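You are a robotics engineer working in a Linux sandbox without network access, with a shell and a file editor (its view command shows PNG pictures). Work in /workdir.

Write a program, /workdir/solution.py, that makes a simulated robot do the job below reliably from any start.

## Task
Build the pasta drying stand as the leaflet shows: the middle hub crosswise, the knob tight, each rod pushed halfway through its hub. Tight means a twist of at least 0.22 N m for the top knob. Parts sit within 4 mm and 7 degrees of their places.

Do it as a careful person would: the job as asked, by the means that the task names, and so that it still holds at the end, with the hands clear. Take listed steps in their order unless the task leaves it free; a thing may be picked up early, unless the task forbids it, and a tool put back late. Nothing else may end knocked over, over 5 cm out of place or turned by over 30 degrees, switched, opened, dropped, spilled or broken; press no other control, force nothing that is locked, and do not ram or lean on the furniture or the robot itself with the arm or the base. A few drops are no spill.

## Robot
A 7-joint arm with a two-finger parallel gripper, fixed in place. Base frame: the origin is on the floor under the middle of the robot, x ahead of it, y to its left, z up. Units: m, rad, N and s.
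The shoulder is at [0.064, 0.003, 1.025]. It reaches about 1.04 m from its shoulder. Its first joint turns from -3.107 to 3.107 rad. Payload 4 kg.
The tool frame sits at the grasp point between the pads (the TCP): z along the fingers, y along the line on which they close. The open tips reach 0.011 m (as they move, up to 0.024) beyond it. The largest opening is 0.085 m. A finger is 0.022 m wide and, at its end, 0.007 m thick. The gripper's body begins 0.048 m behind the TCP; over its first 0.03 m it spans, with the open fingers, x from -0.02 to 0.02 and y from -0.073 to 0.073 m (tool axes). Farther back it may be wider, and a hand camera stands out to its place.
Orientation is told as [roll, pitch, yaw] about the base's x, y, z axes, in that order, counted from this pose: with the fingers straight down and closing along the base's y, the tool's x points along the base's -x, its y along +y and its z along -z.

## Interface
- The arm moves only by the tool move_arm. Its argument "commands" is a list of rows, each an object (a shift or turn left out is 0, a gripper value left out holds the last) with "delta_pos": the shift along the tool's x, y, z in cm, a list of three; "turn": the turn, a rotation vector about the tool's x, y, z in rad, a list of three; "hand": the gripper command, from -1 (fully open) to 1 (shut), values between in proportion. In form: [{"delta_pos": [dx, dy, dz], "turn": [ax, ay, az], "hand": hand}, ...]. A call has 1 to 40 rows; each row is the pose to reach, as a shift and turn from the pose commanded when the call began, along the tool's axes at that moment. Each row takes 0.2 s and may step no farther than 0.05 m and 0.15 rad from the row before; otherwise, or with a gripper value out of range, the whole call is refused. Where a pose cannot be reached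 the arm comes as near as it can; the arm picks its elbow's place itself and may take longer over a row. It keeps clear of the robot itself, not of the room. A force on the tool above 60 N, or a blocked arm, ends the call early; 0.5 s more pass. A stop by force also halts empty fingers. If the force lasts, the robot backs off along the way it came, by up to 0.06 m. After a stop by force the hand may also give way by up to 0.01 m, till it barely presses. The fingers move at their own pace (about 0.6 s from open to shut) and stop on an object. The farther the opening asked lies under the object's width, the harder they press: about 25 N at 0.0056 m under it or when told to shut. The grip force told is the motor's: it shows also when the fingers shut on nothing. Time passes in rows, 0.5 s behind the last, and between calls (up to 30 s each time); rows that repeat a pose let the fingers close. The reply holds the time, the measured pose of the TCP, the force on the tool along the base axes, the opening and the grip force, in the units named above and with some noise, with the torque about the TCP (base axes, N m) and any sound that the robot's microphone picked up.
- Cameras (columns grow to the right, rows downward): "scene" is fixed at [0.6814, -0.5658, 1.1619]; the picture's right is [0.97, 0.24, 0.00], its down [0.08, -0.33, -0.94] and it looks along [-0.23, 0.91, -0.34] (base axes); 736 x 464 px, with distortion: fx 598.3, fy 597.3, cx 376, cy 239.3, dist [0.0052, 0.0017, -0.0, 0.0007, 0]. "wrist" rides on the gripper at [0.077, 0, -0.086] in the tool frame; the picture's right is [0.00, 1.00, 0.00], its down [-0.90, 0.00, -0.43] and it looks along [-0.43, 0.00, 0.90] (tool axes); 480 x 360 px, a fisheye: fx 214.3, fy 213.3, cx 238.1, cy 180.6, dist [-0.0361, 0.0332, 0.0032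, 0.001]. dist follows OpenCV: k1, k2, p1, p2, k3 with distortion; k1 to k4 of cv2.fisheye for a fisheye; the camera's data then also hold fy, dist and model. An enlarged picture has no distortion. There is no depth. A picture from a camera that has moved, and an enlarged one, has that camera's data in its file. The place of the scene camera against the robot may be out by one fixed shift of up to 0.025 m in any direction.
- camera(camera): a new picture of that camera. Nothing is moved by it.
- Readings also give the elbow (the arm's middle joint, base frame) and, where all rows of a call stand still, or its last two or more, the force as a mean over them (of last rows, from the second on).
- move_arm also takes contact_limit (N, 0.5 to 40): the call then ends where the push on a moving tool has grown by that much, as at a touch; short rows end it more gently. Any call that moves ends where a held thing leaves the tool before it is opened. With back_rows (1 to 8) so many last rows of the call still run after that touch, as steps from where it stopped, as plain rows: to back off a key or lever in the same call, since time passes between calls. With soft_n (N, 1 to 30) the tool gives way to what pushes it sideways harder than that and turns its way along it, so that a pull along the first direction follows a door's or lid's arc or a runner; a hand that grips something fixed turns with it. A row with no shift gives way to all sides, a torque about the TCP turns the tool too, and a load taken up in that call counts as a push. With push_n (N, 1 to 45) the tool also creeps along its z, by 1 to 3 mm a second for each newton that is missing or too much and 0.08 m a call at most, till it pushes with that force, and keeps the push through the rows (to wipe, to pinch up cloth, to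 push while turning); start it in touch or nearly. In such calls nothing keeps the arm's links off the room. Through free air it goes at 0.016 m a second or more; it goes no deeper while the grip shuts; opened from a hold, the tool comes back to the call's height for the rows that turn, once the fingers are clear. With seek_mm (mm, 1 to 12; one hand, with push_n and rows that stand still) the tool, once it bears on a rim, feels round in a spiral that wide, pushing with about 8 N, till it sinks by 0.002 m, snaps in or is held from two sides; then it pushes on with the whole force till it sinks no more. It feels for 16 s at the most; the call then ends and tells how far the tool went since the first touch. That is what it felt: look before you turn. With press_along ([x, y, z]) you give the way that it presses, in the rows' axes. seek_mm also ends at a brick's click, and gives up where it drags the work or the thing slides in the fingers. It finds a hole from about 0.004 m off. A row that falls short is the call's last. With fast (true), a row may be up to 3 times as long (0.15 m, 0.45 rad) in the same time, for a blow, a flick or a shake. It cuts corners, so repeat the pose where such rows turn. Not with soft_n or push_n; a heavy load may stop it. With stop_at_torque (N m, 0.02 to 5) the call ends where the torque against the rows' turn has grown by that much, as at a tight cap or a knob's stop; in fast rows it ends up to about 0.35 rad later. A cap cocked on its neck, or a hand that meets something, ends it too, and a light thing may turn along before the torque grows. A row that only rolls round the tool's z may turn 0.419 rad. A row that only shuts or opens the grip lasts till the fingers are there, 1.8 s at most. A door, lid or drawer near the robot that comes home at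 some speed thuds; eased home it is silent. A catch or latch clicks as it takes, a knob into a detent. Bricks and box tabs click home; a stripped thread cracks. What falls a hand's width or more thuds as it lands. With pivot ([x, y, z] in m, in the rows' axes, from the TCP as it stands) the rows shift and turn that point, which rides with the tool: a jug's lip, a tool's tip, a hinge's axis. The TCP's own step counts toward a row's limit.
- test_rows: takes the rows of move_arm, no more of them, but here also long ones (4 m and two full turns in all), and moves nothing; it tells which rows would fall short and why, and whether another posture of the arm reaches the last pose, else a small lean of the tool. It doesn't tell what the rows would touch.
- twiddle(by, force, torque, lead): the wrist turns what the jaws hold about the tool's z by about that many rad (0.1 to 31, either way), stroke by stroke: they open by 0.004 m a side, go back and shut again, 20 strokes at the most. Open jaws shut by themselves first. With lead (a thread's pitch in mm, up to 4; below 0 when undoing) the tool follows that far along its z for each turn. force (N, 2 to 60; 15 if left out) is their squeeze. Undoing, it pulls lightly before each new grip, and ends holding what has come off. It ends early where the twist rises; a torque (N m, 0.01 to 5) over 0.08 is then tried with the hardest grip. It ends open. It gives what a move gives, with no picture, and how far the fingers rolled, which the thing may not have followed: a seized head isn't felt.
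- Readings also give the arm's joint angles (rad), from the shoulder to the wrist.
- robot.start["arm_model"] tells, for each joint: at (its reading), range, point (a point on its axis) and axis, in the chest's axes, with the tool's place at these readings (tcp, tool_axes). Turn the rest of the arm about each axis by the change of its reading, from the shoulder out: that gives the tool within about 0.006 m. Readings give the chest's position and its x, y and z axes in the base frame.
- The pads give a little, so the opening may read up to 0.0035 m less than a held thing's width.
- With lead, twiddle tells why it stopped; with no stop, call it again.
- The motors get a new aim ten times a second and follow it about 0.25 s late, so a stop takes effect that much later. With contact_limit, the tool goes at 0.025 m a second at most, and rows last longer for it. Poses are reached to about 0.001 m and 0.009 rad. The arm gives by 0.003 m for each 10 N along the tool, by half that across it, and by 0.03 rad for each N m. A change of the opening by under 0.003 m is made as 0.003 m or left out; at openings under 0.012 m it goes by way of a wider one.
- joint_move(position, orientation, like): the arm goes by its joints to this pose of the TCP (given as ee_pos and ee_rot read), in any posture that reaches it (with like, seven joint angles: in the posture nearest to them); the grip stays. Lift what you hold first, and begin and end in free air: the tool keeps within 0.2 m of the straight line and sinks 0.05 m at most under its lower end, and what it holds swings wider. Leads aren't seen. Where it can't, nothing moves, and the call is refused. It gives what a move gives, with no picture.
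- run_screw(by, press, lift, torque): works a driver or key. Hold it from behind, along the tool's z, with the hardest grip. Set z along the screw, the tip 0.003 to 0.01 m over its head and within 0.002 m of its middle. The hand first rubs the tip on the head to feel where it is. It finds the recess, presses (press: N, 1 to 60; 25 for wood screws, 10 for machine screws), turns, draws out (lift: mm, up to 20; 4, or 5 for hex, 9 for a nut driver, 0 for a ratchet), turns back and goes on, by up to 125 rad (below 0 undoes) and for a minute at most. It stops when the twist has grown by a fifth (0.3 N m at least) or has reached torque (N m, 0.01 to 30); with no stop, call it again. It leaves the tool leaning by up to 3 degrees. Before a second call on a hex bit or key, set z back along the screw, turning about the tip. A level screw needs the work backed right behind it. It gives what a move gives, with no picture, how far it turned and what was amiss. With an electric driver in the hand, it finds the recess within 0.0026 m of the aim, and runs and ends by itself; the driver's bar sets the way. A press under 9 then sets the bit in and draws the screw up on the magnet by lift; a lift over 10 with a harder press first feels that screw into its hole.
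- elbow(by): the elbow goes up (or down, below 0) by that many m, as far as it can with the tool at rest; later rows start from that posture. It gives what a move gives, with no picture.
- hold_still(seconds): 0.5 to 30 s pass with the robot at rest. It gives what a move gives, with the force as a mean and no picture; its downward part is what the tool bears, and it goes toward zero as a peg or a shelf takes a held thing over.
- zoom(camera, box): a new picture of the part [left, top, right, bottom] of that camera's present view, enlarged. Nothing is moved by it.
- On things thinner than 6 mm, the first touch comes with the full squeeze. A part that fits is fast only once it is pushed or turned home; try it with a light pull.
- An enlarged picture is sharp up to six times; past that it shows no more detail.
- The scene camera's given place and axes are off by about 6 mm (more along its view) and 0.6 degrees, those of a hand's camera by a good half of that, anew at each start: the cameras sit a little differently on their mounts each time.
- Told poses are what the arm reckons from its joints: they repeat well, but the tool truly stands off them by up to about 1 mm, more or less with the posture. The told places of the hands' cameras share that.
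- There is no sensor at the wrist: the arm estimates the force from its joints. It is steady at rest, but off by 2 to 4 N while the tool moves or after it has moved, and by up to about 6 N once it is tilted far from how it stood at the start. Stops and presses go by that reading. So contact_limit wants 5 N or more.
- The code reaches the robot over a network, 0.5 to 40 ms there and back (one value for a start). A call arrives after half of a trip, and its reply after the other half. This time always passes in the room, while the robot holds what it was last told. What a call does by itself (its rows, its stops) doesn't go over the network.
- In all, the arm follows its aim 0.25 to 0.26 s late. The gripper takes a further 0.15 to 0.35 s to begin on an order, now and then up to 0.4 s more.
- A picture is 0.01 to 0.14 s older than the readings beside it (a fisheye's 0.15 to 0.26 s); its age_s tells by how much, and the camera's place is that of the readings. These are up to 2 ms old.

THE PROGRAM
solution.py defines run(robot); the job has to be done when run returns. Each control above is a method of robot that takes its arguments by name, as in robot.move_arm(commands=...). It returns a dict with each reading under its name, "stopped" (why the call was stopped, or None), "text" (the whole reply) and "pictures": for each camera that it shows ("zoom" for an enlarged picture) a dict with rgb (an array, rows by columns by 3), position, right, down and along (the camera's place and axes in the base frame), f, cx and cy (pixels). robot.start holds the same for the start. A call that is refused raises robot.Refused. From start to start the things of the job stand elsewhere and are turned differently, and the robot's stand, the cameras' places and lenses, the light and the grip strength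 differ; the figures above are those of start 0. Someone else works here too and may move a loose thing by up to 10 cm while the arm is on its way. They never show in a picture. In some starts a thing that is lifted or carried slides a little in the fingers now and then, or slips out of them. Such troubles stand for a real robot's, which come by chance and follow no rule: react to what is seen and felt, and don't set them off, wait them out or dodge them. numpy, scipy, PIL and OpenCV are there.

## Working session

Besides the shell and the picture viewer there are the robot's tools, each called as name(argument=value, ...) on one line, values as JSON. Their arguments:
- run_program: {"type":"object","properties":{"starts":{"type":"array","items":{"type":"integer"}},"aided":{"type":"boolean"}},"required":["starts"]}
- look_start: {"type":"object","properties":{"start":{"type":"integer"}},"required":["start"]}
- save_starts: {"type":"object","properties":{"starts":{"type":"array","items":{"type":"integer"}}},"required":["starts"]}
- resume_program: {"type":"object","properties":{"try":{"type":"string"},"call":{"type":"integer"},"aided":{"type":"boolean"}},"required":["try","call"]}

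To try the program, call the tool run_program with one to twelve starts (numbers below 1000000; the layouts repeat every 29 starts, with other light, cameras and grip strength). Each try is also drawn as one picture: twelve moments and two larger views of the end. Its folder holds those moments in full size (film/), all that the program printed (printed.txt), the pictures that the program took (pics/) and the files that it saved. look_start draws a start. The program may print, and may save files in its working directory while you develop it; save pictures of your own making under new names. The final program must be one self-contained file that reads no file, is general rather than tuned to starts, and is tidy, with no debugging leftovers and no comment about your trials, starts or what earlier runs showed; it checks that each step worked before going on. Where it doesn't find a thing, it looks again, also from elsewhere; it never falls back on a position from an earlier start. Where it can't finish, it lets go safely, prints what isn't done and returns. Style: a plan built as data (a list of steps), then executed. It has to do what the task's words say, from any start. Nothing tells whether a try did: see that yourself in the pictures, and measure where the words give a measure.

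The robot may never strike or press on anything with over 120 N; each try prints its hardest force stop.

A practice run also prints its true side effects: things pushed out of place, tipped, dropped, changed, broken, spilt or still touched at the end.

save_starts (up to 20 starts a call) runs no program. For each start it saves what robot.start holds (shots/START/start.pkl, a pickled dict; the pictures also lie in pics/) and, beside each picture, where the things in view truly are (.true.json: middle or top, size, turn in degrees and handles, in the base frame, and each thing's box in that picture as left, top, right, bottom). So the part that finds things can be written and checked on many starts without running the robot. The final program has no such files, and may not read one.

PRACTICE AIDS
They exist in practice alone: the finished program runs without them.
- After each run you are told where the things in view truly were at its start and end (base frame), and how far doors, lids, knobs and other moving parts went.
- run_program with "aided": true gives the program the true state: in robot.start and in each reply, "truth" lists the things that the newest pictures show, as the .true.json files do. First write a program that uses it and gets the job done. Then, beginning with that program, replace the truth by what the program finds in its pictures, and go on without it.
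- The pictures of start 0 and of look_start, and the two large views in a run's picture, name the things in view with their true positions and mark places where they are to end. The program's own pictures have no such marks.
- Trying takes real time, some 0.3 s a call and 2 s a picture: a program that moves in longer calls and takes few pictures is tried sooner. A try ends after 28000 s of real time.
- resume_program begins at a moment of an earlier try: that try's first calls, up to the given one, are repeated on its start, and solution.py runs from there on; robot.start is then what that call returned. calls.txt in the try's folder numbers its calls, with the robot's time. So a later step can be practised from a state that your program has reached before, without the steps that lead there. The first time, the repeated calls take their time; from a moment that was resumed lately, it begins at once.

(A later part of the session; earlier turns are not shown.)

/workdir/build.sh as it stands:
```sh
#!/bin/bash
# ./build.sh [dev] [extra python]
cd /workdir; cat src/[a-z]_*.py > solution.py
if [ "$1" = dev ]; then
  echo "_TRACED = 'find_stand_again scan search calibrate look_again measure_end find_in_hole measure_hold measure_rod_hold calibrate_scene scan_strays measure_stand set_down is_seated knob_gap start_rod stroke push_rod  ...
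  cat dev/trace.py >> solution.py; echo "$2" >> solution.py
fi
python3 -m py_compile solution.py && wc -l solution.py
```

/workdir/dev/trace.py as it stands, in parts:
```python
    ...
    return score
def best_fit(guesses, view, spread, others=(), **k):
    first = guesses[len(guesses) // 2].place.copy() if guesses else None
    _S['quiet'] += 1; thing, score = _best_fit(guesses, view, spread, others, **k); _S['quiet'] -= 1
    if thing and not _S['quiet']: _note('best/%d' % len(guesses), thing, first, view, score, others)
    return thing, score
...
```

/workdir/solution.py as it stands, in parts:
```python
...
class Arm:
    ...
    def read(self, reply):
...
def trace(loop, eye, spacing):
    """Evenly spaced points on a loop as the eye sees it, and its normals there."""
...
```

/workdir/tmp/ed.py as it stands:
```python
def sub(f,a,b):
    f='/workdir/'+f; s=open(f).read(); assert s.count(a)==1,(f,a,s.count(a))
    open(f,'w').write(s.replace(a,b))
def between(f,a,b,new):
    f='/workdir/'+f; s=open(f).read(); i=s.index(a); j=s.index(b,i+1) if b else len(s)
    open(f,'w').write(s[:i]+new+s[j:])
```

run_program(starts=[118,125,143,122,126,100,119,124,14,15,16,17], aided=true)

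```text
start 118: the program ran to its end; ended at 36 s after 24 calls; force stops 0; side effects: none; picture: runs/025_start118/film.png
truly, at the start (base frame, m): marble foot middle [0.466, 0.326, 0.89], turned -134.0 degrees; collar middle [0.275, 0.561, 0.77], turned 28.0 degrees; hub middle [0.137, 0.466, 0.766], turned -40.0 degrees; collar middle [0.175, 0.378, 0.77], turned 43.0 degrees; hub middle [0.201, 0.529, 0.766], turned -46.0 degrees; collar middle [0.334, 0.551, 0.77], turned -25.0 degrees; hub middle [0.219, 0.621, 0.766], turned 9.0 degrees; drying rod middle [0.537, 0.21, 0.771], turned -45.0 degrees; drying rod middle [0.563, 0.184, 0.771], turned -45.0 degrees; drying rod middle [0.589, 0.157, 0.771], turned -45.0 degrees; drying rod middle [0.615, 0.131, 0.771], turned -45.0 degrees; drying rod middle [0.641, 0.104, 0.771], turned -45.0 degrees; drying rod middle [0.667, 0.078, 0.771], turned -45.0 degrees; top knob middle [0.279, 0.271, 0.769], turned 106.0 degrees; pasta board middle [0.412, 0.337, 0.756], turned -45.0 degrees
truly, at the end (base frame, m): marble foot middle [0.466, 0.326, 0.89], turned -134.0 degrees; collar middle [0.275, 0.561, 0.77], turned 28.0 degrees; hub middle [0.137, 0.466, 0.766], turned -40.0 degrees; collar middle [0.175, 0.378, 0.77], turned 43.0 degrees; hub middle [0.201, 0.529, 0.766], turned -46.0 degrees; collar middle [0.334, 0.551, 0.77], turned -25.0 degrees; hub middle [0.219, 0.621, 0.766], turned 9.0 degrees; drying rod middle [0.537, 0.21, 0.771], turned -45.0 degrees; drying rod middle [0.563, 0.184, 0.771], turned -45.0 degrees; drying rod middle [0.589, 0.157, 0.771], turned -45.0 degrees; drying rod middle [0.615, 0.131, 0.771], turned -45.0 degrees; drying rod middle [0.641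, 0.104, 0.771], turned -45.0 degrees; drying rod middle [0.667, 0.078, 0.771], turned -45.0 degrees; top knob middle [0.279, 0.271, 0.769], turned 106.0 degrees; pasta board middle [0.412, 0.337, 0.756], turned -45.0 degrees; pasta stand leaflet middle [0.611, 0.512, 0.873], turned -45.0 degrees
~~~~~~~^^^^^^^^^^^^^^^^^^^^^^^
  File "solution.py", line 1562, in survey
    self.find_stand()
    ~~~~~~~~~~~~~~~^^
  File "solution.py", line 1190, in find_stand
    room.board, score = spot_board(view, room.foot, room.in_sight())
                        ~~~~~~~~~~^^^^^^^^^^^^^^^^^^^^^^^^^^^^^^^^^^
  File "solution.py", line 702, in spot_board
    board, score = choose(likeliest(guesses, view, grid(0.12, 0.012), others), reach=0.02)
                   ~~~~~~^^^^^^^^^^^^^^^^^^^^^^^^^^^^^^^^^^^^^^^^^^^^^^^^^^^^^^^^^^^^^^^^^
TypeError: best_fit() missing 1 required positional argument: 'view'

start 125: the program ran to its end; ended at 37 s after 26 calls; force stops 0; side effects: none; picture: runs/025_start125/film.png
truly, at the start (base frame, m): marble foot middle [0.426, 0.361, 0.89], turned -145.0 degrees; collar middle [0.235, 0.604, 0.77], turned -31.0 degrees; hub middle [0.102, 0.503, 0.766], turned -40.0 degrees; collar middle [0.328, 0.595, 0.77], turned -114.0 degrees; hub middle [0.221, 0.513, 0.766], turned 62.0 degrees; collar middle [0.299, 0.666, 0.77], turned 45.0 degrees; hub middle [0.19, 0.706, 0.766], turned -54.0 degrees; drying rod middle [0.504, 0.251, 0.771], turned -45.0 degrees; drying rod middle [0.53, 0.224, 0.771], turned -45.0 degrees; drying rod middle [0.557, 0.198, 0.771], turned -45.0 degrees; drying rod middle [0.583, 0.172, 0.771], turned -45.0 degrees; drying rod middle [0.609, 0.146, 0.771], turned -45.0 degrees; drying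 rod middle [0.635, 0.12, 0.771], turned -45.0 degrees; top knob middle [0.15, 0.428, 0.769], turned 97.0 degrees; pasta board middle [0.378, 0.376, 0.756], turned -45.0 degrees
truly, at the end (base frame, m): marble foot middle [0.426, 0.361, 0.89], turned -145.0 degrees; collar middle [0.235, 0.604, 0.77], turned -31.0 degrees; hub middle [0.102, 0.503, 0.766], turned -40.0 degrees; collar middle [0.328, 0.595, 0.77], turned -114.0 degrees; hub middle [0.221, 0.513, 0.766], turned 62.0 degrees; collar middle [0.299, 0.666, 0.77], turned 45.0 degrees; hub middle [0.19, 0.706, 0.766], turned -54.0 degrees; drying rod middle [0.504, 0.251, 0.771], turned -45.0 degrees; drying rod middle [0.53, 0.224, 0.771], turned -45.0 degrees; drying rod middle [0.557, 0.198, 0.771], turned -45.0 degrees; drying rod middle [0.583, 0.172, 0.771], turned -45.0 degrees; drying rod middle [0.609, 0.146, 0.771], turned -45.0 degrees; drying rod middle [0.635, 0.12, 0.771], turned -45.0 degrees; top knob middle [0.15, 0.428, 0.769], turned 97.0 degrees; pasta board middle [0.378, 0.376, 0.756], turned -45.0 degrees; pasta stand leaflet middle [0.575, 0.547, 0.873], turned -45.0 degrees
~~~~~~~^^^^^^^^^^^^^^^^^^^^^^^
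  File "solution.py", line 1562, in survey
    self.find_stand()
    ~~~~~~~~~~~~~~~^^
  File "solution.py", line 1190, in find_stand
    room.board, score = spot_board(view, room.foot, room.in_sight())
                        ~~~~~~~~~~^^^^^^^^^^^^^^^^^^^^^^^^^^^^^^^^^^
  File "solution.py", line 702, in spot_board
    board, score = choose(likeliest(guesses, view, grid(0.12, 0.012), others), reach=0.02)
                   ~~~~~~^^^^^^^^^^^^^^^^^^^^^^^^^^^^^^^^^^^^^^^^^^^^^^^^^^^^^^^^^^^^^^^^^
TypeError: best_fit() missing 1 required positional argument: 'view'

start 143: the program ran to its end; ended at 36 s after 24 calls; force stops 0; side effects: none; picture: runs/025_start143/film.png
truly, at the start (base frame, m): marble foot middle [0.29, 0.339, 0.89], turned -50.0 degrees; collar middle [0.078, 0.684, 0.77], turned 35.0 degrees; hub middle [0.064, 0.532, 0.766], turned -40.0 degrees; collar middle [0.093, 0.581, 0.77], turned -108.0 degrees; hub middle [0.285, 0.596, 0.766], turned 85.0 degrees; collar middle [-0.014, 0.584, 0.77], turned -173.0 degrees; hub middle [0.237, 0.691, 0.766], turned 167.0 degrees; drying rod middle [0.467, 0.281, 0.771], turned -45.0 degrees; drying rod middle [0.494, 0.255, 0.771], turned -45.0 degrees; drying rod middle [0.52, 0.229, 0.771], turned -45.0 degrees; drying rod middle [0.546, 0.203, 0.771], turned -45.0 degrees; drying rod middle [0.573, 0.177, 0.771], turned -45.0 degrees; drying rod middle [0.599, 0.151, 0.771], turned -45.0 degrees; top knob middle [0.146, 0.389, 0.769], turned 163.0 degrees; pasta board middle [0.341, 0.407, 0.756], turned -45.0 degrees
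truly, at the end (base frame, m): marble foot middle [0.29, 0.339, 0.89], turned -50.0 degrees; collar middle [0.078, 0.684, 0.77], turned 35.0 degrees; hub middle [0.064, 0.532, 0.766], turned -40.0 degrees; collar middle [0.093, 0.581, 0.77], turned -108.0 degrees; hub middle [0.285, 0.596, 0.766], turned 85.0 degrees; collar middle [-0.014, 0.584, 0.77], turned -173.0 degrees; hub middle [0.237, 0.691, 0.766], turned 167.0 degrees; drying rod middle [0.467, 0.281, 0.771], turned -45.0 degrees; drying rod middle [0.494, 0.255, 0.771], turned -45.0 degrees; drying rod middle [0.52, 0.229, 0.771], turned -45.0 degrees; drying rod middle [0.546, 0.203, 0.771], turned -45.0 degrees; drying rod middle [0.573, 0.177, 0.771], turned -45.0 degrees; drying rod middle [0.599, 0.151, 0.771], turned -45.0 degrees; top knob middle [0.146, 0.389, 0.769], turned 163.0 degrees; pasta board middle [0.341, 0.407, 0.756], turned -45.0 degrees
~~~~~~~^^^^^^^^^^^^^^^^^^^^^^^
  File "solution.py", line 1562, in survey
    self.find_stand()
    ~~~~~~~~~~~~~~~^^
  File "solution.py", line 1190, in find_stand
    room.board, score = spot_board(view, room.foot, room.in_sight())
                        ~~~~~~~~~~^^^^^^^^^^^^^^^^^^^^^^^^^^^^^^^^^^
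  File "solution.py", line 702, in spot_board
    board, score = choose(likeliest(guesses, view, grid(0.12, 0.012), others), reach=0.02)
                   ~~~~~~^^^^^^^^^^^^^^^^^^^^^^^^^^^^^^^^^^^^^^^^^^^^^^^^^^^^^^^^^^^^^^^^^
TypeError: best_fit() missing 1 required positional argument: 'view'

start 122: the program ran to its end; ended at 39 s after 27 calls; force stops 0; side effects: none; picture: runs/025_start122/film.png
truly, at the start (base frame, m): marble foot middle [0.482, 0.235, 0.89], turned 137.0 degrees; collar middle [0.323, 0.281, 0.77], turned -62.0 degrees; hub middle [0.152, 0.385, 0.766], turned -40.0 degrees; collar middle [0.345, 0.175, 0.77], turned -88.0 degrees; hub middle [0.216, 0.449, 0.766], turned -46.0 degrees; collar middle [0.337, 0.566, 0.77], turned 166.0 degrees; hub middle [0.166, 0.537, 0.766], turned -91.0 degrees; drying rod middle [0.554, 0.132, 0.771], turned -45.0 degrees; drying rod middle [0.58, 0.106, 0.771], turned -45.0 degrees; drying rod middle [0.606, 0.08, 0.771], turned -45.0 degrees; drying rod middle [0.632, 0.054, 0.771], turned -45.0 degrees; drying rod middle [0.658, 0.028, 0.771], turned -45.0 degrees; drying rod middle [0.684, 0.001, 0.771], turned -45.0 degrees; top knob middle [0.382, 0.089, 0.769], turned 146.0 degrees; pasta board middle [0.428, 0.258, 0.756], turned -45.0 degrees; pasta stand leaflet middle [0.611, 0.441, 0.873], turned -45.0 degrees
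truly, at the end (base frame, m): marble foot middle [0.482, 0.235, 0.89], turned 137.0 degrees; collar middle [0.323, 0.281, 0.77], turned -62.0 degrees; hub middle [0.152, 0.385, 0.766], turned -40.0 degrees; collar middle [0.345, 0.175, 0.77], turned -88.0 degrees; hub middle [0.216, 0.449, 0.766], turned -46.0 degrees; collar middle [0.337, 0.566, 0.77], turned 166.0 degrees; hub middle [0.166, 0.537, 0.766], turned -91.0 degrees; drying rod middle [0.554, 0.132, 0.771], turned -45.0 degrees; drying rod middle [0.58, 0.106, 0.771], turned -45.0 degrees; drying rod middle [0.606, 0.08, 0.771], turned -45.0 degrees; drying rod middle [0.632, 0.054, 0.771], turned -45.0 degrees; drying rod middle [0.658, 0.028, 0.771], turned -45.0 degrees; drying rod middle [0.684, 0.001, 0.771], turned -45.0 degrees; top knob middle [0.382, 0.089, 0.769], turned 146.0 degrees; pasta board middle [0.428, 0.258, 0.756], turned -45.0 degrees; pasta stand leaflet middle [0.611, 0.441, 0.873], turned -45.0 degrees
~~~~~~~^^^^^^^^^^^^^^^^^^^^^^^
  File "solution.py", line 1562, in survey
    self.find_stand()
    ~~~~~~~~~~~~~~~^^
  File "solution.py", line 1190, in find_stand
    room.board, score = spot_board(view, room.foot, room.in_sight())
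                        ~~~~~~~~~~^^^^^^^^^^^^^^^^^^^^^^^^^^^^^^^^^^
  File "solution.py", line 702, in spot_board
    board, score = choose(likeliest(guesses, view, grid(0.12, 0.012), others), reach=0.02)
                   ~~~~~~^^^^^^^^^^^^^^^^^^^^^^^^^^^^^^^^^^^^^^^^^^^^^^^^^^^^^^^^^^^^^^^^^
TypeError: best_fit() missing 1 required positional argument: 'view'

start 126: the program ran to its end; ended at 41 s after 28 calls; force stops 0; side effects: none; picture: runs/025_start126/film.png
truly, at the start (base frame, m): marble foot middle [0.327, 0.515, 0.89], turned 46.0 degrees; collar middle [0.289, 0.392, 0.77], turned 155.0 degrees; hub middle [0.081, 0.527, 0.766], turned -40.0 degrees; collar middle [0.26, 0.616, 0.77], turned -159.0 degrees; hub middle [0.145, 0.59, 0.766], turned -46.0 degrees; collar middle [0.537, 0.388, 0.77], turned -100.0 degrees; hub middle [0.16, 0.701, 0.766], turned 22.0 degrees; drying rod middle [0.483, 0.274, 0.771], turned -45.0 degrees; drying rod middle [0.509, 0.247, 0.771], turned -45.0 degrees; drying rod middle [0.535, 0.221, 0.771], turned -45.0 degrees; drying rod middle [0.561, 0.195, 0.771], turned -45.0 degrees; drying rod middle [0.588, 0.169, 0.771], turned -45.0 degrees; drying rod middle [0.614, 0.143, 0.771], turned -45.0 degrees; top knob middle [0.184, 0.39, 0.769], turned 160.0 degrees; pasta board middle [0.357, 0.4, 0.756], turned -45.0 degrees; pasta stand leaflet middle [0.54, 0.582, 0.873], turned -45.0 degrees
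truly, at the end (base frame, m): marble foot middle [0.327, 0.515, 0.89], turned 46.0 degrees; collar middle [0.289, 0.392, 0.77], turned 155.0 degrees; hub middle [0.081, 0.527, 0.766], turned -40.0 degrees; collar middle [0.26, 0.616, 0.77], turned -159.0 degrees; hub middle [0.145, 0.59, 0.766], turned -46.0 degrees; collar middle [0.537, 0.388, 0.77], turned -100.0 degrees; hub middle [0.16, 0.701, 0.766], turned 22.0 degrees; drying rod middle [0.483, 0.274, 0.771], turned -45.0 degrees; drying rod middle [0.509, 0.247, 0.771], turned -45.0 degrees; drying rod middle [0.535, 0.221, 0.771], turned -45.0 degrees; drying rod middle [0.561, 0.195, 0.771], turned -45.0 degrees; drying rod middle [0.588, 0.169, 0.771], turned -45.0 degrees; drying rod middle [0.614, 0.143, 0.771], turned -45.0 degrees; top knob middle [0.184, 0.39, 0.769], turned 160.0 degrees; pasta board middle [0.357, 0.4, 0.756], turned -45.0 degrees; pasta stand leaflet middle [0.54, 0.582, 0.873], turned -45.0 degrees
~~~~~~~^^^^^^^^^^^^^^^^^^^^^^^
  File "solution.py", line 1562, in survey
    self.find_stand()
    ~~~~~~~~~~~~~~~^^
  File "solution.py", line 1190, in find_stand
    room.board, score = spot_board(view, room.foot, room.in_sight())
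                        ~~~~~~~~~~^^^^^^^^^^^^^^^^^^^^^^^^^^^^^^^^^^
  File "solution.py", line 702, in spot_board
    board, score = choose(likeliest(guesses, view, grid(0.12, 0.012), others), reach=0.02)
                   ~~~~~~^^^^^^^^^^^^^^^^^^^^^^^^^^^^^^^^^^^^^^^^^^^^^^^^^^^^^^^^^^^^^^^^^
TypeError: best_fit() missing 1 required positional argument: 'view'

start 100: the program ran to its end; ended at 39 s after 28 calls; force stops 0; side effects: none; picture: runs/025_start100/film.png
truly, at the start (base frame, m): marble foot middle [0.417, 0.555, 0.89], turned -36.0 degrees; collar middle [0.231, 0.57, 0.77], turned 125.0 degrees; hub middle [0.108, 0.637, 0.766], turned -40.0 degrees; collar middle [0.268, 0.523, 0.77], turned -43.0 degrees; hub middle [0.207, 0.712, 0.766], turned 113.0 degrees; collar middle [0.242, 0.64, 0.77], turned -47.0 degrees; hub middle [0.239, 0.796, 0.766], turned 163.0 degrees; drying rod middle [0.509, 0.383, 0.771], turned -45.0 degrees; drying rod middle [0.535, 0.357, 0.771], turned -45.0 degrees; drying rod middle [0.561, 0.331, 0.771], turned -45.0 degrees; drying rod middle [0.587, 0.304, 0.771], turned -45.0 degrees; drying rod middle [0.613, 0.278, 0.771], turned -45.0 degrees; drying rod middle [0.639, 0.252, 0.771], turned -45.0 degrees; top knob middle [0.256, 0.464, 0.769], turned 112.0 degrees
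truly, at the end (base frame, m): marble foot middle [0.417, 0.555, 0.89], turned -36.0 degrees; collar middle [0.231, 0.57, 0.77], turned 125.0 degrees; hub middle [0.108, 0.637, 0.766], turned -40.0 degrees; collar middle [0.268, 0.523, 0.77], turned -43.0 degrees; hub middle [0.207, 0.712, 0.766], turned 113.0 degrees; collar middle [0.242, 0.64, 0.77], turned -47.0 degrees; hub middle [0.239, 0.796, 0.766], turned 163.0 degrees; drying rod middle [0.509, 0.383, 0.771], turned -45.0 degrees; drying rod middle [0.535, 0.357, 0.771], turned -45.0 degrees; drying rod middle [0.561, 0.331, 0.771], turned -45.0 degrees; drying rod middle [0.587, 0.304, 0.771], turned -45.0 degrees; drying rod middle [0.613, 0.278, 0.771], turned -45.0 degrees; drying rod middle [0.639, 0.252, 0.771], turned -45.0 degrees; top knob middle [0.256, 0.464, 0.769], turned 112.0 degrees; pasta board middle [0.383, 0.509, 0.756], turned -45.0 degrees; pasta stand leaflet middle [0.575, 0.689, 0.873], turned -45.0 degrees
~~~~~~~^^^^^^^^^^^^^^^^^^^^^^^
  File "solution.py", line 1562, in survey
    self.find_stand()
    ~~~~~~~~~~~~~~~^^
  File "solution.py", line 1190, in find_stand
    room.board, score = spot_board(view, room.foot, room.in_sight())
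                        ~~~~~~~~~~^^^^^^^^^^^^^^^^^^^^^^^^^^^^^^^^^^
  File "solution.py", line 702, in spot_board
    board, score = choose(likeliest(guesses, view, grid(0.12, 0.012), others), reach=0.02)
                   ~~~~~~^^^^^^^^^^^^^^^^^^^^^^^^^^^^^^^^^^^^^^^^^^^^^^^^^^^^^^^^^^^^^^^^^
TypeError: best_fit() missing 1 required positional argument: 'view'

start 119: the program ran to its end; ended at 37 s after 26 calls; force stops 0; side effects: none; picture: runs/025_start119/film.png
truly, at the start (base frame, m): marble foot middle [0.489, 0.304, 0.89], turned -139.0 degrees; collar middle [0.17, 0.378, 0.77], turned 26.0 degrees; hub middle [0.152, 0.456, 0.766], turned -40.0 degrees; collar middle [0.335, 0.471, 0.77], turned -135.0 degrees; hub middle [0.216, 0.52, 0.766], turned -46.0 degrees; collar middle [0.302, 0.655, 0.77], turned -52.0 degrees; hub middle [0.238, 0.576, 0.766], turned 133.0 degrees; drying rod middle [0.554, 0.203, 0.771], turned -45.0 degrees; drying rod middle [0.58, 0.177, 0.771], turned -45.0 degrees; drying rod middle [0.606, 0.151, 0.771], turned -45.0 degrees; drying rod middle [0.632, 0.124, 0.771], turned -45.0 degrees; drying rod middle [0.658, 0.098, 0.771], turned -45.0 degrees; drying rod middle [0.684, 0.072, 0.771], turned -45.0 degrees; top knob middle [0.396, 0.181, 0.769], turned -30.0 degrees; pasta board middle [0.428, 0.329, 0.756], turned -45.0 degrees; pasta stand leaflet middle [0.611, 0.512, 0.873], turned -45.0 degrees
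truly, at the end (base frame, m): marble foot middle [0.489, 0.304, 0.89], turned -139.0 degrees; collar middle [0.17, 0.378, 0.77], turned 26.0 degrees; hub middle [0.152, 0.456, 0.766], turned -40.0 degrees; collar middle [0.335, 0.471, 0.77], turned -135.0 degrees; hub middle [0.216, 0.52, 0.766], turned -46.0 degrees; collar middle [0.302, 0.655, 0.77], turned -52.0 degrees; hub middle [0.238, 0.576, 0.766], turned 133.0 degrees; drying rod middle [0.554, 0.203, 0.771], turned -45.0 degrees; drying rod middle [0.58, 0.177, 0.771], turned -45.0 degrees; drying rod middle [0.606, 0.151, 0.771], turned -45.0 degrees; drying rod middle [0.632, 0.124, 0.771], turned -45.0 degrees; drying rod middle [0.658, 0.098, 0.771], turned -45.0 degrees; drying rod middle [0.684, 0.072, 0.771], turned -45.0 degrees; top knob middle [0.396, 0.181, 0.769], turned -30.0 degrees; pasta board middle [0.428, 0.329, 0.756], turned -45.0 degrees; pasta stand leaflet middle [0.611, 0.512, 0.873], turned -45.0 degrees
~~~~~~~^^^^^^^^^^^^^^^^^^^^^^^
  File "solution.py", line 1562, in survey
    self.find_stand()
    ~~~~~~~~~~~~~~~^^
  File "solution.py", line 1190, in find_stand
    room.board, score = spot_board(view, room.foot, room.in_sight())
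                        ~~~~~~~~~~^^^^^^^^^^^^^^^^^^^^^^^^^^^^^^^^^^
  File "solution.py", line 702, in spot_board
    board, score = choose(likeliest(guesses, view, grid(0.12, 0.012), others), reach=0.02)
                   ~~~~~~^^^^^^^^^^^^^^^^^^^^^^^^^^^^^^^^^^^^^^^^^^^^^^^^^^^^^^^^^^^^^^^^^
TypeError: best_fit() missing 1 required positional argument: 'view'

start 124: the program ran to its end; ended at 33 s after 24 calls; force stops 0; side effects: none; picture: runs/025_start124/film.png
truly, at the start (base frame, m): marble foot middle [0.43, 0.257, 0.89], turned -28.0 degrees; collar middle [0.285, 0.534, 0.77], turned -32.0 degrees; hub middle [0.091, 0.408, 0.766], turned 54.0 degrees; collar middle [0.317, 0.339, 0.77], turned 139.0 degrees; hub middle [0.18, 0.484, 0.766], turned -46.0 degrees; collar middle [0.361, 0.593, 0.753], turned 28.0 degrees; hub middle [0.204, 0.566, 0.766], turned -88.0 degrees; drying rod middle [0.518, 0.168, 0.771], turned -45.0 degrees; drying rod middle [0.544, 0.141, 0.771], turned -45.0 degrees; drying rod middle [0.571, 0.115, 0.771], turned -45.0 degrees; drying rod middle [0.597, 0.089, 0.771], turned -45.0 degrees; drying rod middle [0.623, 0.063, 0.771], turned -45.0 degrees; drying rod middle [0.649, 0.037, 0.771], turned -45.0 degrees; top knob middle [0.277, 0.199, 0.769], turned -78.0 degrees
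truly, at the end (base frame, m): marble foot middle [0.43, 0.257, 0.89], turned -28.0 degrees; collar middle [0.285, 0.534, 0.77], turned -32.0 degrees; hub middle [0.091, 0.408, 0.766], turned 54.0 degrees; collar middle [0.317, 0.339, 0.77], turned 139.0 degrees; hub middle [0.18, 0.484, 0.766], turned -46.0 degrees; collar middle [0.361, 0.593, 0.753], turned 28.0 degrees; hub middle [0.204, 0.566, 0.766], turned -88.0 degrees; drying rod middle [0.518, 0.168, 0.771], turned -45.0 degrees; drying rod middle [0.544, 0.141, 0.771], turned -45.0 degrees; drying rod middle [0.571, 0.115, 0.771], turned -45.0 degrees; drying rod middle [0.597, 0.089, 0.771], turned -45.0 degrees; drying rod middle [0.623, 0.063, 0.771], turned -45.0 degrees; drying rod middle [0.649, 0.037, 0.771], turned -45.0 degrees; top knob middle [0.277, 0.199, 0.769], turned -78.0 degrees; pasta board middle [0.392, 0.293, 0.756], turned -45.0 degrees; pasta stand leaflet middle [0.575, 0.476, 0.873], turned -45.0 degrees
~~~~~~~^^^^^^^^^^^^^^^^^^^^^^^
  File "solution.py", line 1562, in survey
    self.find_stand()
    ~~~~~~~~~~~~~~~^^
  File "solution.py", line 1190, in find_stand
    room.board, score = spot_board(view, room.foot, room.in_sight())
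                        ~~~~~~~~~~^^^^^^^^^^^^^^^^^^^^^^^^^^^^^^^^^^
  File "solution.py", line 702, in spot_board
    board, score = choose(likeliest(guesses, view, grid(0.12, 0.012), others), reach=0.02)
                   ~~~~~~^^^^^^^^^^^^^^^^^^^^^^^^^^^^^^^^^^^^^^^^^^^^^^^^^^^^^^^^^^^^^^^^^
TypeError: best_fit() missing 1 required positional argument: 'view'

start 14: the program ran to its end; ended at 37 s after 26 calls; force stops 0; side effects: none; picture: runs/025_start14/film.png
truly, at the start (base frame, m): marble foot middle [0.375, 0.433, 0.89], turned 137.0 degrees; collar middle [0.201, 0.499, 0.77], turned -19.0 degrees; hub middle [0.025, 0.53, 0.766], turned 45.0 degrees; collar middle [0.105, 0.543, 0.77], turned 129.0 degrees; hub middle [0.141, 0.626, 0.766], turned 133.0 degrees; collar middle [0.168, 0.558, 0.77], turned -64.0 degrees; hub middle [0.211, 0.722, 0.766], turned 155.0 degrees; drying rod middle [0.448, 0.309, 0.771], turned -45.0 degrees; drying rod middle [0.474, 0.283, 0.771], turned -45.0 degrees; drying rod middle [0.5, 0.257, 0.771], turned -45.0 degrees; drying rod middle [0.526, 0.231, 0.771], turned -45.0 degrees; drying rod middle [0.552, 0.204, 0.771], turned -45.0 degrees; drying rod middle [0.578, 0.178, 0.771], turned -45.0 degrees; top knob middle [-0.017, 0.593, 0.769], turned -96.0 degrees; pasta board middle [0.322, 0.435, 0.756], turned -45.0 degrees
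truly, at the end (base frame, m): marble foot middle [0.375, 0.433, 0.89], turned 137.0 degrees; collar middle [0.201, 0.499, 0.77], turned -19.0 degrees; hub middle [0.025, 0.53, 0.766], turned 45.0 degrees; collar middle [0.105, 0.543, 0.77], turned 129.0 degrees; hub middle [0.141, 0.626, 0.766], turned 133.0 degrees; collar middle [0.168, 0.558, 0.77], turned -64.0 degrees; hub middle [0.211, 0.722, 0.766], turned 155.0 degrees; drying rod middle [0.448, 0.309, 0.771], turned -45.0 degrees; drying rod middle [0.474, 0.283, 0.771], turned -45.0 degrees; drying rod middle [0.5, 0.257, 0.771], turned -45.0 degrees; drying rod middle [0.526, 0.231, 0.771], turned -45.0 degrees; drying rod middle [0.552, 0.204, 0.771], turned -45.0 degrees; drying rod middle [0.578, 0.178, 0.771], turned -45.0 degrees; top knob middle [-0.017, 0.593, 0.769], turned -96.0 degrees; pasta board middle [0.322, 0.435, 0.756], turned -45.0 degrees; pasta stand leaflet middle [0.505, 0.618, 0.873], turned -45.0 degrees
~~~~~~~^^^^^^^^^^^^^^^^^^^^^^^
  File "solution.py", line 1562, in survey
    self.find_stand()
    ~~~~~~~~~~~~~~~^^
  File "solution.py", line 1190, in find_stand
    room.board, score = spot_board(view, room.foot, room.in_sight())
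                        ~~~~~~~~~~^^^^^^^^^^^^^^^^^^^^^^^^^^^^^^^^^^
  File "solution.py", line 702, in spot_board
    board, score = choose(likeliest(guesses, view, grid(0.12, 0.012), others), reach=0.02)
                   ~~~~~~^^^^^^^^^^^^^^^^^^^^^^^^^^^^^^^^^^^^^^^^^^^^^^^^^^^^^^^^^^^^^^^^^
TypeError: best_fit() missing 1 required positional argument: 'view'

start 15: the program ran to its end; ended at 34 s after 24 calls; force stops 0; side effects: none; picture: runs/025_start15/film.png
truly, at the start (base frame, m): marble foot middle [0.438, 0.39, 0.89], turned 125.0 degrees; collar middle [0.398, 0.196, 0.77], turned 169.0 degrees; hub middle [0.164, 0.437, 0.766], turned -40.0 degrees; collar middle [0.266, 0.28, 0.77], turned -96.0 degrees; hub middle [0.227, 0.501, 0.766], turned -46.0 degrees; collar middle [0.21, 0.619, 0.77], turned -127.0 degrees; hub middle [0.319, 0.643, 0.766], turned -63.0 degrees; drying rod middle [0.565, 0.183, 0.771], turned -45.0 degrees; drying rod middle [0.591, 0.157, 0.771], turned -45.0 degrees; drying rod middle [0.617, 0.131, 0.771], turned -45.0 degrees; drying rod middle [0.643, 0.104, 0.771], turned -45.0 degrees; drying rod middle [0.669, 0.078, 0.771], turned -45.0 degrees; drying rod middle [0.695, 0.052, 0.771], turned -45.0 degrees; top knob middle [0.343, 0.242, 0.769], turned 135.0 degrees
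truly, at the end (base frame, m): marble foot middle [0.438, 0.39, 0.89], turned 125.0 degrees; collar middle [0.398, 0.196, 0.77], turned 169.0 degrees; hub middle [0.164, 0.437, 0.766], turned -40.0 degrees; collar middle [0.266, 0.28, 0.77], turned -96.0 degrees; hub middle [0.227, 0.501, 0.766], turned -46.0 degrees; collar middle [0.21, 0.619, 0.77], turned -127.0 degrees; hub middle [0.319, 0.643, 0.766], turned -63.0 degrees; drying rod middle [0.565, 0.183, 0.771], turned -45.0 degrees; drying rod middle [0.591, 0.157, 0.771], turned -45.0 degrees; drying rod middle [0.617, 0.131, 0.771], turned -45.0 degrees; drying rod middle [0.643, 0.104, 0.771], turned -45.0 degrees; drying rod middle [0.669, 0.078, 0.771], turned -45.0 degrees; drying rod middle [0.695, 0.052, 0.771], turned -45.0 degrees; top knob middle [0.343, 0.242, 0.769], turned 135.0 degrees; pasta board middle [0.439, 0.309, 0.756], turned -45.0 degrees; pasta stand leaflet middle [0.611, 0.512, 0.873], turned -45.0 degrees
~~~~~~~^^^^^^^^^^^^^^^^^^^^^^^
  File "solution.py", line 1562, in survey
    self.find_stand()
    ~~~~~~~~~~~~~~~^^
  File "solution.py", line 1190, in find_stand
    room.board, score = spot_board(view, room.foot, room.in_sight())
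                        ~~~~~~~~~~^^^^^^^^^^^^^^^^^^^^^^^^^^^^^^^^^^
  File "solution.py", line 702, in spot_board
    board, score = choose(likeliest(guesses, view, grid(0.12, 0.012), others), reach=0.02)
                   ~~~~~~^^^^^^^^^^^^^^^^^^^^^^^^^^^^^^^^^^^^^^^^^^^^^^^^^^^^^^^^^^^^^^^^^
TypeError: best_fit() missing 1 required positional argument: 'view'

start 16: the program ran to its end; ended at 37 s after 26 calls; force stops 0; side effects: none; picture: runs/025_start16/film.png
truly, at the start (base frame, m): marble foot middle [0.405, 0.432, 0.89], turned 116.0 degrees; collar middle [0.315, 0.589, 0.77], turned 69.0 degrees; hub middle [0.102, 0.571, 0.766], turned -40.0 degrees; collar middle [0.277, 0.68, 0.77], turned 127.0 degrees; hub middle [0.166, 0.635, 0.766], turned -46.0 degrees; collar middle [0.272, 0.734, 0.77], turned -33.0 degrees; hub middle [0.172, 0.726, 0.766], turned -81.0 degrees; drying rod middle [0.502, 0.316, 0.771], turned -45.0 degrees; drying rod middle [0.528, 0.29, 0.771], turned -45.0 degrees; drying rod middle [0.554, 0.263, 0.771], turned -45.0 degrees; drying rod middle [0.58, 0.237, 0.771], turned -45.0 degrees; drying rod middle [0.607, 0.211, 0.771], turned -45.0 degrees; drying rod middle [0.633, 0.184, 0.771], turned -45.0 degrees; top knob middle [0.31, 0.297, 0.769], turned -177.0 degrees; pasta board middle [0.377, 0.443, 0.756], turned -45.0 degrees; pasta stand leaflet middle [0.575, 0.618, 0.873], turned -45.0 degrees
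truly, at the end (base frame, m): marble foot middle [0.405, 0.432, 0.89], turned 116.0 degrees; collar middle [0.315, 0.589, 0.77], turned 69.0 degrees; hub middle [0.102, 0.571, 0.766], turned -40.0 degrees; collar middle [0.277, 0.68, 0.77], turned 127.0 degrees; hub middle [0.166, 0.635, 0.766], turned -46.0 degrees; collar middle [0.272, 0.734, 0.77], turned -33.0 degrees; hub middle [0.172, 0.726, 0.766], turned -81.0 degrees; drying rod middle [0.502, 0.316, 0.771], turned -45.0 degrees; drying rod middle [0.528, 0.29, 0.771], turned -45.0 degrees; drying rod middle [0.554, 0.263, 0.771], turned -45.0 degrees; drying rod middle [0.58, 0.237, 0.771], turned -45.0 degrees; drying rod middle [0.607, 0.211, 0.771], turned -45.0 degrees; drying rod middle [0.633, 0.184, 0.771], turned -45.0 degrees; top knob middle [0.31, 0.297, 0.769], turned -177.0 degrees; pasta board middle [0.377, 0.443, 0.756], turned -45.0 degrees; pasta stand leaflet middle [0.575, 0.618, 0.873], turned -45.0 degrees
~~~~~~~^^^^^^^^^^^^^^^^^^^^^^^
  File "solution.py", line 1562, in survey
    self.find_stand()
    ~~~~~~~~~~~~~~~^^
  File "solution.py", line 1190, in find_stand
    room.board, score = spot_board(view, room.foot, room.in_sight())
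                        ~~~~~~~~~~^^^^^^^^^^^^^^^^^^^^^^^^^^^^^^^^^^
  File "solution.py", line 702, in spot_board
    board, score = choose(likeliest(guesses, view, grid(0.12, 0.012), others), reach=0.02)
                   ~~~~~~^^^^^^^^^^^^^^^^^^^^^^^^^^^^^^^^^^^^^^^^^^^^^^^^^^^^^^^^^^^^^^^^^
TypeError: best_fit() missing 1 required positional argument: 'view'

start 17: the program ran to its end; ended at 40 s after 27 calls; force stops 0; side effects: none; picture: runs/025_start17/film.png
truly, at the start (base frame, m): marble foot middle [0.559, 0.339, 0.89], turned 142.0 degrees; collar middle [0.352, 0.276, 0.77], turned -16.0 degrees; hub middle [0.228, 0.445, 0.766], turned -40.0 degrees; collar middle [0.459, 0.453, 0.77], turned 9.0 degrees; hub middle [0.291, 0.509, 0.766], turned -46.0 degrees; collar middle [0.441, 0.552, 0.77], turned -58.0 degrees; hub middle [0.317, 0.605, 0.766], turned -72.0 degrees; drying rod middle [0.631, 0.194, 0.771], turned -45.0 degrees; drying rod middle [0.657, 0.168, 0.771], turned -45.0 degrees; drying rod middle [0.684, 0.142, 0.771], turned -45.0 degrees; drying rod middle [0.71, 0.116, 0.771], turned -45.0 degrees; drying rod middle [0.736, 0.09, 0.771], turned -45.0 degrees; drying rod middle [0.763, 0.064, 0.771], turned -45.0 degrees; top knob middle [0.319, 0.379, 0.769], turned 118.0 degrees; pasta board middle [0.504, 0.319, 0.756], turned -45.0 degrees
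truly, at the end (base frame, m): marble foot middle [0.559, 0.339, 0.89], turned 142.0 degrees; collar middle [0.352, 0.276, 0.77], turned -16.0 degrees; hub middle [0.228, 0.445, 0.766], turned -40.0 degrees; collar middle [0.459, 0.453, 0.77], turned 9.0 degrees; hub middle [0.291, 0.509, 0.766], turned -46.0 degrees; collar middle [0.441, 0.552, 0.77], turned -58.0 degrees; hub middle [0.317, 0.605, 0.766], turned -72.0 degrees; drying rod middle [0.631, 0.194, 0.771], turned -45.0 degrees; drying rod middle [0.657, 0.168, 0.771], turned -45.0 degrees; drying rod middle [0.684, 0.142, 0.771], turned -45.0 degrees; drying rod middle [0.71, 0.116, 0.771], turned -45.0 degrees; drying rod middle [0.736, 0.09, 0.771], turned -45.0 degrees; drying rod middle [0.763, 0.064, 0.771], turned -45.0 degrees; top knob middle [0.319, 0.379, 0.769], turned 118.0 degrees; pasta board middle [0.504, 0.319, 0.756], turned -45.0 degrees; pasta stand leaflet middle [0.681, 0.512, 0.873], turned -45.0 degrees
~~~~~~~^^^^^^^^^^^^^^^^^^^^^^^
  File "solution.py", line 1562, in survey
    self.find_stand()
    ~~~~~~~~~~~~~~~^^
  File "solution.py", line 1190, in find_stand
    room.board, score = spot_board(view, room.foot, room.in_sight())
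                        ~~~~~~~~~~^^^^^^^^^^^^^^^^^^^^^^^^^^^^^^^^^^
  File "solution.py", line 702, in spot_board
    board, score = choose(likeliest(guesses, view, grid(0.12, 0.012), others), reach=0.02)
                   ~~~~~~^^^^^^^^^^^^^^^^^^^^^^^^^^^^^^^^^^^^^^^^^^^^^^^^^^^^^^^^^^^^^^^^^
TypeError: best_fit() missing 1 required positional argument: 'view'
```

```bash
cd /workdir && python3 - <<'EOF'
exec(open('/workdir/tmp/ed.py').read())
sub('dev/trace.py','''def best_fit(guesses, view, spread, others=(), **k):
''','''def best_fit(guesses, views, spread, others=(), **k):
    view = views
''')
EOF
./build.sh dev; python3 -m pyflakes solution.py 2>&1 | head; cat tmp/fake_all.txt | cut -c1-80
```

```text
2004 solution.py
python3.13: No module named pyflakes
0 True 1680 25s q3 0.63 lim 0.08 short 0 el 12 0.4:2/86 0.4:3/114 -0.4:2/53 -0.4
1 True 1657 23s q3 0.46 lim 0.09 short 0 el 9 0.4:1/78 -0.5:7/79 0.4:4/101 0.4:3
2 True 1657 41s q3 0.80 lim 0.13 short 0 el 11 0.5:3/88 -0.4:3/51 0.4:3/27 -0.4:
3 True 1670 28s q3 1.00 lim 0.14 short 0 el 10 0.4:2/74 -0.5:9/92 0.4:3/93 0.4:4
```

run_program(starts=[122,126], aided=true)

```text
start 122: the program ran to its end; ended at 1056 s after 693 calls; force stops 0; side effects: none; picture: runs/026_start122/film.png
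truly, at the start (base frame, m): marble foot middle [0.482, 0.235, 0.89], turned 137.0 degrees; collar middle [0.323, 0.281, 0.77], turned -62.0 degrees; hub middle [0.152, 0.385, 0.766], turned -40.0 degrees; collar middle [0.345, 0.175, 0.77], turned -88.0 degrees; hub middle [0.216, 0.449, 0.766], turned -46.0 degrees; collar middle [0.337, 0.566, 0.77], turned 166.0 degrees; hub middle [0.166, 0.537, 0.766], turned -91.0 degrees; drying rod middle [0.554, 0.132, 0.771], turned -45.0 degrees; drying rod middle [0.58, 0.106, 0.771], turned -45.0 degrees; drying rod middle [0.606, 0.08, 0.771], turned -45.0 degrees; drying rod middle [0.632, 0.054, 0.771], turned -45.0 degrees; drying rod middle [0.658, 0.028, 0.771], turned -45.0 degrees; drying rod middle [0.684, 0.001, 0.771], turned -45.0 degrees; top knob middle [0.382, 0.089, 0.769], turned 146.0 degrees; pasta board middle [0.428, 0.258, 0.756], turned -45.0 degrees; pasta stand leaflet middle [0.611, 0.441, 0.873], turned -45.0 degrees
truly, at the end (base frame, m): marble foot middle [0.482, 0.236, 0.89], turned 137.0 degrees; collar middle [0.482, 0.235, 0.84], turned -44.0 degrees; hub middle [0.481, 0.236, 0.936], turned -134.0 degrees; collar middle [0.482, 0.236, 0.904], turned -133.0 degrees; hub middle [0.482, 0.235, 0.872], turned -44.0 degrees; collar middle [0.482, 0.236, 0.968], turned 137.0 degrees; hub middle [0.482, 0.236, 1.0], turned -43.0 degrees; drying rod middle [0.468, 0.248, 0.871], turned -44.0 degrees; drying rod middle [0.497, 0.221, 0.871], turned -44.0 degrees; drying rod middle [0.495, 0.249, 0.935], turned -134.0 degrees; drying rod middle [0.468, 0.222, 0.935], turned 46.0 degrees; drying rod middle [0.467, 0.249, 0.999], turned -43.0 degrees; drying rod middle [0.496, 0.222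, 0.999], turned -43.0 degrees; top knob middle [0.482, 0.236, 1.031], turned 101.0 degrees; pasta board middle [0.428, 0.258, 0.756], turned -45.0 degrees
The stand is built.

start 126: the program ran to its end; ended at 1111 s after 721 calls; force stops 0; side effects: none; picture: runs/026_start126/film.png
truly, at the start (base frame, m): marble foot middle [0.327, 0.515, 0.89], turned 46.0 degrees; collar middle [0.289, 0.392, 0.77], turned 155.0 degrees; hub middle [0.081, 0.527, 0.766], turned -40.0 degrees; collar middle [0.26, 0.616, 0.77], turned -159.0 degrees; hub middle [0.145, 0.59, 0.766], turned -46.0 degrees; collar middle [0.537, 0.388, 0.77], turned -100.0 degrees; hub middle [0.16, 0.701, 0.766], turned 22.0 degrees; drying rod middle [0.483, 0.274, 0.771], turned -45.0 degrees; drying rod middle [0.509, 0.247, 0.771], turned -45.0 degrees; drying rod middle [0.535, 0.221, 0.771], turned -45.0 degrees; drying rod middle [0.561, 0.195, 0.771], turned -45.0 degrees; drying rod middle [0.588, 0.169, 0.771], turned -45.0 degrees; drying rod middle [0.614, 0.143, 0.771], turned -45.0 degrees; top knob middle [0.184, 0.39, 0.769], turned 160.0 degrees; pasta board middle [0.357, 0.4, 0.756], turned -45.0 degrees; pasta stand leaflet middle [0.54, 0.582, 0.873], turned -45.0 degrees
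truly, at the end (base frame, m): marble foot middle [0.327, 0.515, 0.89], turned 46.0 degrees; collar middle [0.327, 0.515, 0.84], turned -135.0 degrees; hub middle [0.327, 0.515, 0.872], turned -44.0 degrees; collar middle [0.327, 0.515, 0.968], turned -134.0 degrees; hub middle [0.327, 0.515, 0.936], turned -135.0 degrees; collar middle [0.327, 0.515, 0.904], turned -44.0 degrees; hub middle [0.327, 0.515, 1.0], turned 136.0 degrees; drying rod middle [0.313, 0.529, 0.871], turned -44.0 degrees; drying rod middle [0.342, 0.501, 0.871], turned -44.0 degrees; drying rod middle [0.341, 0.53, 0.935], turned 45.0 degrees; drying rod middle [0.313, 0.501, 0.935], turned 45.0 degrees; drying rod middle [0.313, 0.529, 0.999], turned -44.0 degrees; drying rod middle [0.342, 0.502, 0.999], turned -44.0 degrees; top knob middle [0.327, 0.515, 1.031], turned 110.0 degrees; pasta board middle [0.357, 0.4, 0.756], turned -45.0 degrees
put the middle hub on the post, crosswise: the part slipped out of the fingers
push the second rod of the middle hub halfway through: the rod has slid too far in the fingers
The stand is built.
```

```bash
cd /workdir; cut -c1-60 tmp/fake_all.txt | awk '{print $1,$2}' | tr '\n' ';'; echo; grep -n "TROUBLE\|!!" runs/026_start122/log.txt | cut -c1-150 | head -40; echo; awk '/first rod of the lowest/,/first rod of the middle/' runs/026_start122/log.txt | cut -c1-190 | head -70
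```

```text
0 True;1 True;2 True;3 True;4 True;5 True;6 True;7 True;8 True;9 True;10 True;11 True;12 True;13 True;14 True;15 True;16 True;17 True;18 True;19 True;20 True;21 True;22 True;23 True;24 True;25 True;26 True;27 True;28 True;
77: 114.2 #94    !! move_arm  thud [0.485, 0.2322, 0.9935] 0.04  
95: 156.7 #126    !! move_arm  thud [0.4862, 0.2313, 1.0023] 0.0544  
181: 426.3 #278   !! twiddle  None [0.482, 0.2353, 1.0458] 0.0544 16.057 [1.115, 0.567, 1.075, 1.342, -0.49, 1.51, -3.067]
184: 502.7 #283   !! twiddle  None [0.4821, 0.2352, 1.0435] 0.0548 16.057 [1.11, 0.565, 1.063, 1.347, -0.489, 1.503, -3.063]
187: 547.6 #291   !! twiddle the twist at the wrist rose to the torque asked for None [0.4817, 0.2358, 1.0417] 0.0544 5.952 [0.876, 0.454, 0.599, 1.34
266: 663.2 #384     !! move_arm stopped in row 4: CONTACT None [0.3993, 0.1208, 0.8822] 0.0096  

 558.4 #299  carry_out ===== push the first rod of the lowest hub halfway through (real 520)
 558.4 #299   start_rod 
 558.4 #299    fetch 
 558.4 #299     search 
 559.9 #300     go [555 132 835] [45  0 16]
 563.9 #303     look_again 
 564.9 #305      best/9 v60 rod 0.99 [553.7 132.5 771. ] moved [0.1 1.  0. ] [ 0.  0. -0.] err [-0.3  0.5 -0. ] tilt 90 ends [-0. -0.]
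 564.9 #305      best/1 v60 rod 0.99 [553.8 132.5 771. ] moved [0.1 0.1 0. ] [ 0.  0. -0.] err [-0.2  0.5 -0. ] tilt 90 ends [-0. -0.]
 564.9 #305      measure_end 
 564.9 #306       best/9 v61 rod 0.96 [553.7 132.1 771. ] moved [-0.1 -0.4 -0. ] [0. 0. 0.] err [-0.3  0.1 -0. ] tilt 90 ends [-0. -0.]
 564.9 #306     go [555 133 835] [45  0 16]
 566.8 #307     close_on rod [565 144 783] [45  0 16] w 0.010 cost 3.85
 572.1 #310    go [352 125 959] [47  0 16]
 577.6 #315    best/1 v62 hub 0.74 [482.3 235.  872. ] moved [0.3 0.1 0. ] [ 0.   0.  -0.6] err [ 0.3 -0.  -0. ] tilt 0
 577.6 #315    measure_rod_hold 
 577.6 #317     fit v64 hub 0.94 [482.3 235.  872. ] moved [0. 0. 0.] [0. 0. 0.] err [ 0.3 -0.  -0. ] tilt 0
 577.6 #317     best/68 v64 rod 0.98 [340.5 112.2 947.2] moved [-1.6 -1.7  6.5] [ 16.8 -15.7   0. ] err [-0.5 -0.8  0.2] tilt 90 ends [0.  0.4]
 577.6 #317     best/11 v64 rod 0.96 [340.5 112.2 947.2] moved [-0.1  0.   0. ] [-0.  0. -0.] err [-0.5 -0.8  0.2] tilt 90 ends [0.1 0.3]
 577.6 #317    go [359 134 883] [46  0 16]
 584.1 #319    measure_rod_hold 
 585.1 #322     fit v66 hub 0.92 [482.3 235.  872. ] moved [0. 0. 0.] [0. 0. 0.] err [ 0.3 -0.  -0. ] tilt 0
 585.1 #322     best/68 v66 rod 0.94 [346.1 121.7 871.8] moved [-1.2 -1.2  5.4] [ 16.6 -15.8   0.1] err [-0.9 -0.3 -0.2] tilt 90 ends [0.7 0. ]
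 585.1 #322     best/11 v66 rod 0.93 [346.1 121.7 871.9] moved [-0.  0.  0.] [-0.  0. -0.] err [-0.9 -0.3 -0.1] tilt 90 ends [0.7 0. ]
 585.1 #322    go [359 134 883] [46  0 16]
 593.4 #327    push_rod 
 596.0 #330     best/1 v67 hub 0.78 [482.6 235.3 872. ] moved [0.4 0.3 0. ] [ 0.   0.  -0.3] err [ 0.6  0.3 -0. ] tilt 0
 596.0 #330    push_rod 
 598.5 #333     best/1 v68 hub 0.76 [482.4 235.1 872. ] moved [0.1 0.1 0. ] [ 0.   0.  -0.2] err [ 0.4  0.1 -0. ] tilt 0
 598.5 #333    push_rod 
 601.1 #336     best/1 v69 hub 0.86 [482.7 235.1 872. ] moved [0.4 0.1 0. ] [ 0.  0. -0.] err [ 0.7  0.1 -0. ] tilt 0
 601.1 #336    release 
 603.6 #338   stroke 
 605.2 #339    go [304  60 926] [46 10  8]
 606.8 #340    look_again 
 607.8 #342     best/9 v70 rod 0.90 [384.4 160.6 868.2] moved [0.6 0.1 0. ] [ 0.  0. -0.] err [ 0.4 -0.4  0.2] tilt 92 ends [ 0.8 -0.4]
 607.8 #342     best/1 v70 rod 0.91 [384.7 160.9 868.2] moved [0.3 0.3 0. ] [ 0.   0.  -0.1] err [ 0.7 -0.1  0.2] tilt 92 ends [ 0.8 -0.4]
 607.8 #342     measure_end 
 607.8 #343      best/9 v71 rod 0.98 [385.1 160.8 868.2] moved [ 0.4 -0.1  0. ] [0. 0. 0.] err [ 1.1 -0.2  0.2] tilt 92 ends [ 0.8 -0.4]
 607.8 #343    go [304  61 926] [46 10  8]
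 610.0 #344    close_on rod [302  72 872] [46 10  8] w 0.010 cost 6.33
 615.0 #347    push_rod 
 617.9 #348    push_rod 
 620.6 #349    push_rod 
 624.5 #352     best/1 v72 hub 0.92 [482.4 235.4 872. ] moved [0.1 0.4 0. ] [ 0.   0.  -0.2] err [ 0.4  0.4 -0. ] tilt 0
 624.5 #352    release 
 627.0 #354   measure_end 
 628.0 #356    best/9 v73 rod 0.93 [467.8 248.4 872. ] moved [-0.  -0.5  0. ] [0. 0. 0.] err [-0.2  0.4  1. ] tilt 90 ends [1. 1.]
 628.0 #356  carry_out ===== push the second rod of the lowest hub halfway through (real 602)
 628.0 #356   start_rod 
 628.0 #356    fetch 
 628.0 #356     search 
 629.9 #357     go [581 106 835] [45  0 16]
 632.8 #359     look_again 
 633.8 #361      best/9 v74 rod 0.99 [579.6 105.8 771. ] moved [-0.1  0.8  0. ] [ 0.  0. -0.] err [-0.4 -0.2 -0. ] tilt 90 ends [-0. -0.]
 633.8 #361      best/1 v74 rod 0.99 [579.7 105.9 771. ] moved [0.1 0.1 0. ] [ 0.  0. -0.] err [-0.3 -0.1 -0. ] tilt 90 ends [-0. -0.]
 633.8 #361      measure_end 
 633.8 #362       best/9 v75 rod 0.95 [579.7 105.7 771. ] moved [ 0.  -0.2 -0. ] [0. 0. 0.] err [-0.3 -0.3 -0. ] tilt 90 ends [-0. -0.]
 633.8 #362     go [581 107 835] [45  0 16]
 635.6 #363     close_on rod [591 118 783] [45  0 16] w 0.010 cost 4.94
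 641.1 #366    go [380  99 959] [46  0 16]
 646.0 #371    best/1 v76 hub 0.89 [482.6 234.8 872. ] moved [ 0.3 -0.2  0. ] [ 0.   0.  -0.6] err [ 0.6 -0.2 -0. ] tilt 0
 646.0 #371    measure_rod_hold 
 646.0 #373     fit v78 hub 0.90 [482.6 234.8 872. ] moved [0. 0. 0.] [0. 0. 0.] err [ 0.6 -0.2 -0. ] tilt 0
 646.0 #373     best/68 v78 rod 0.96 [368.7  86.1 947.5] moved [-1.4 -1.4  6.8] [ 16.6 -15.9   0.1] err [-0.3 -0.9  0.5] tilt 90 ends [0.9 0. ]
 646.0 #373     best/11 v78 rod 0.95 [368.6  86.1 947.5] moved [-0.   0.1  0. ] [ 0. -0.  0.] err [-0.4 -0.9  0.5] tilt 90 ends [0.9 0.1]
 646.0 #373    go [387 107 883] [46  0 16]
 652.8 #375    measure_rod_hold 
 653.8 #378     fit v80 hub 0.90 [482.6 234.8 872. ] moved [0. 0. 0.] [0. 0. 0.] err [ 0.6 -0.2 -0. ] tilt 0
 653.8 #378     best/68 v80 rod 0.93 [373.8  95.  872.5] moved [-1.2 -1.2  5.6] [ 16.6 -15.9   0. ] err [-0.2 -0.   0.5] tilt 90 ends [0.5 0.6]
 653.8 #378     best/11 v80 rod 0.93 [373.8  95.1 872.6] moved [-0.   0.1  0. ] [ 0. -0.  0.] err [-0.2  0.1  0.6] tilt 90 ends [0.5 0.7]
```

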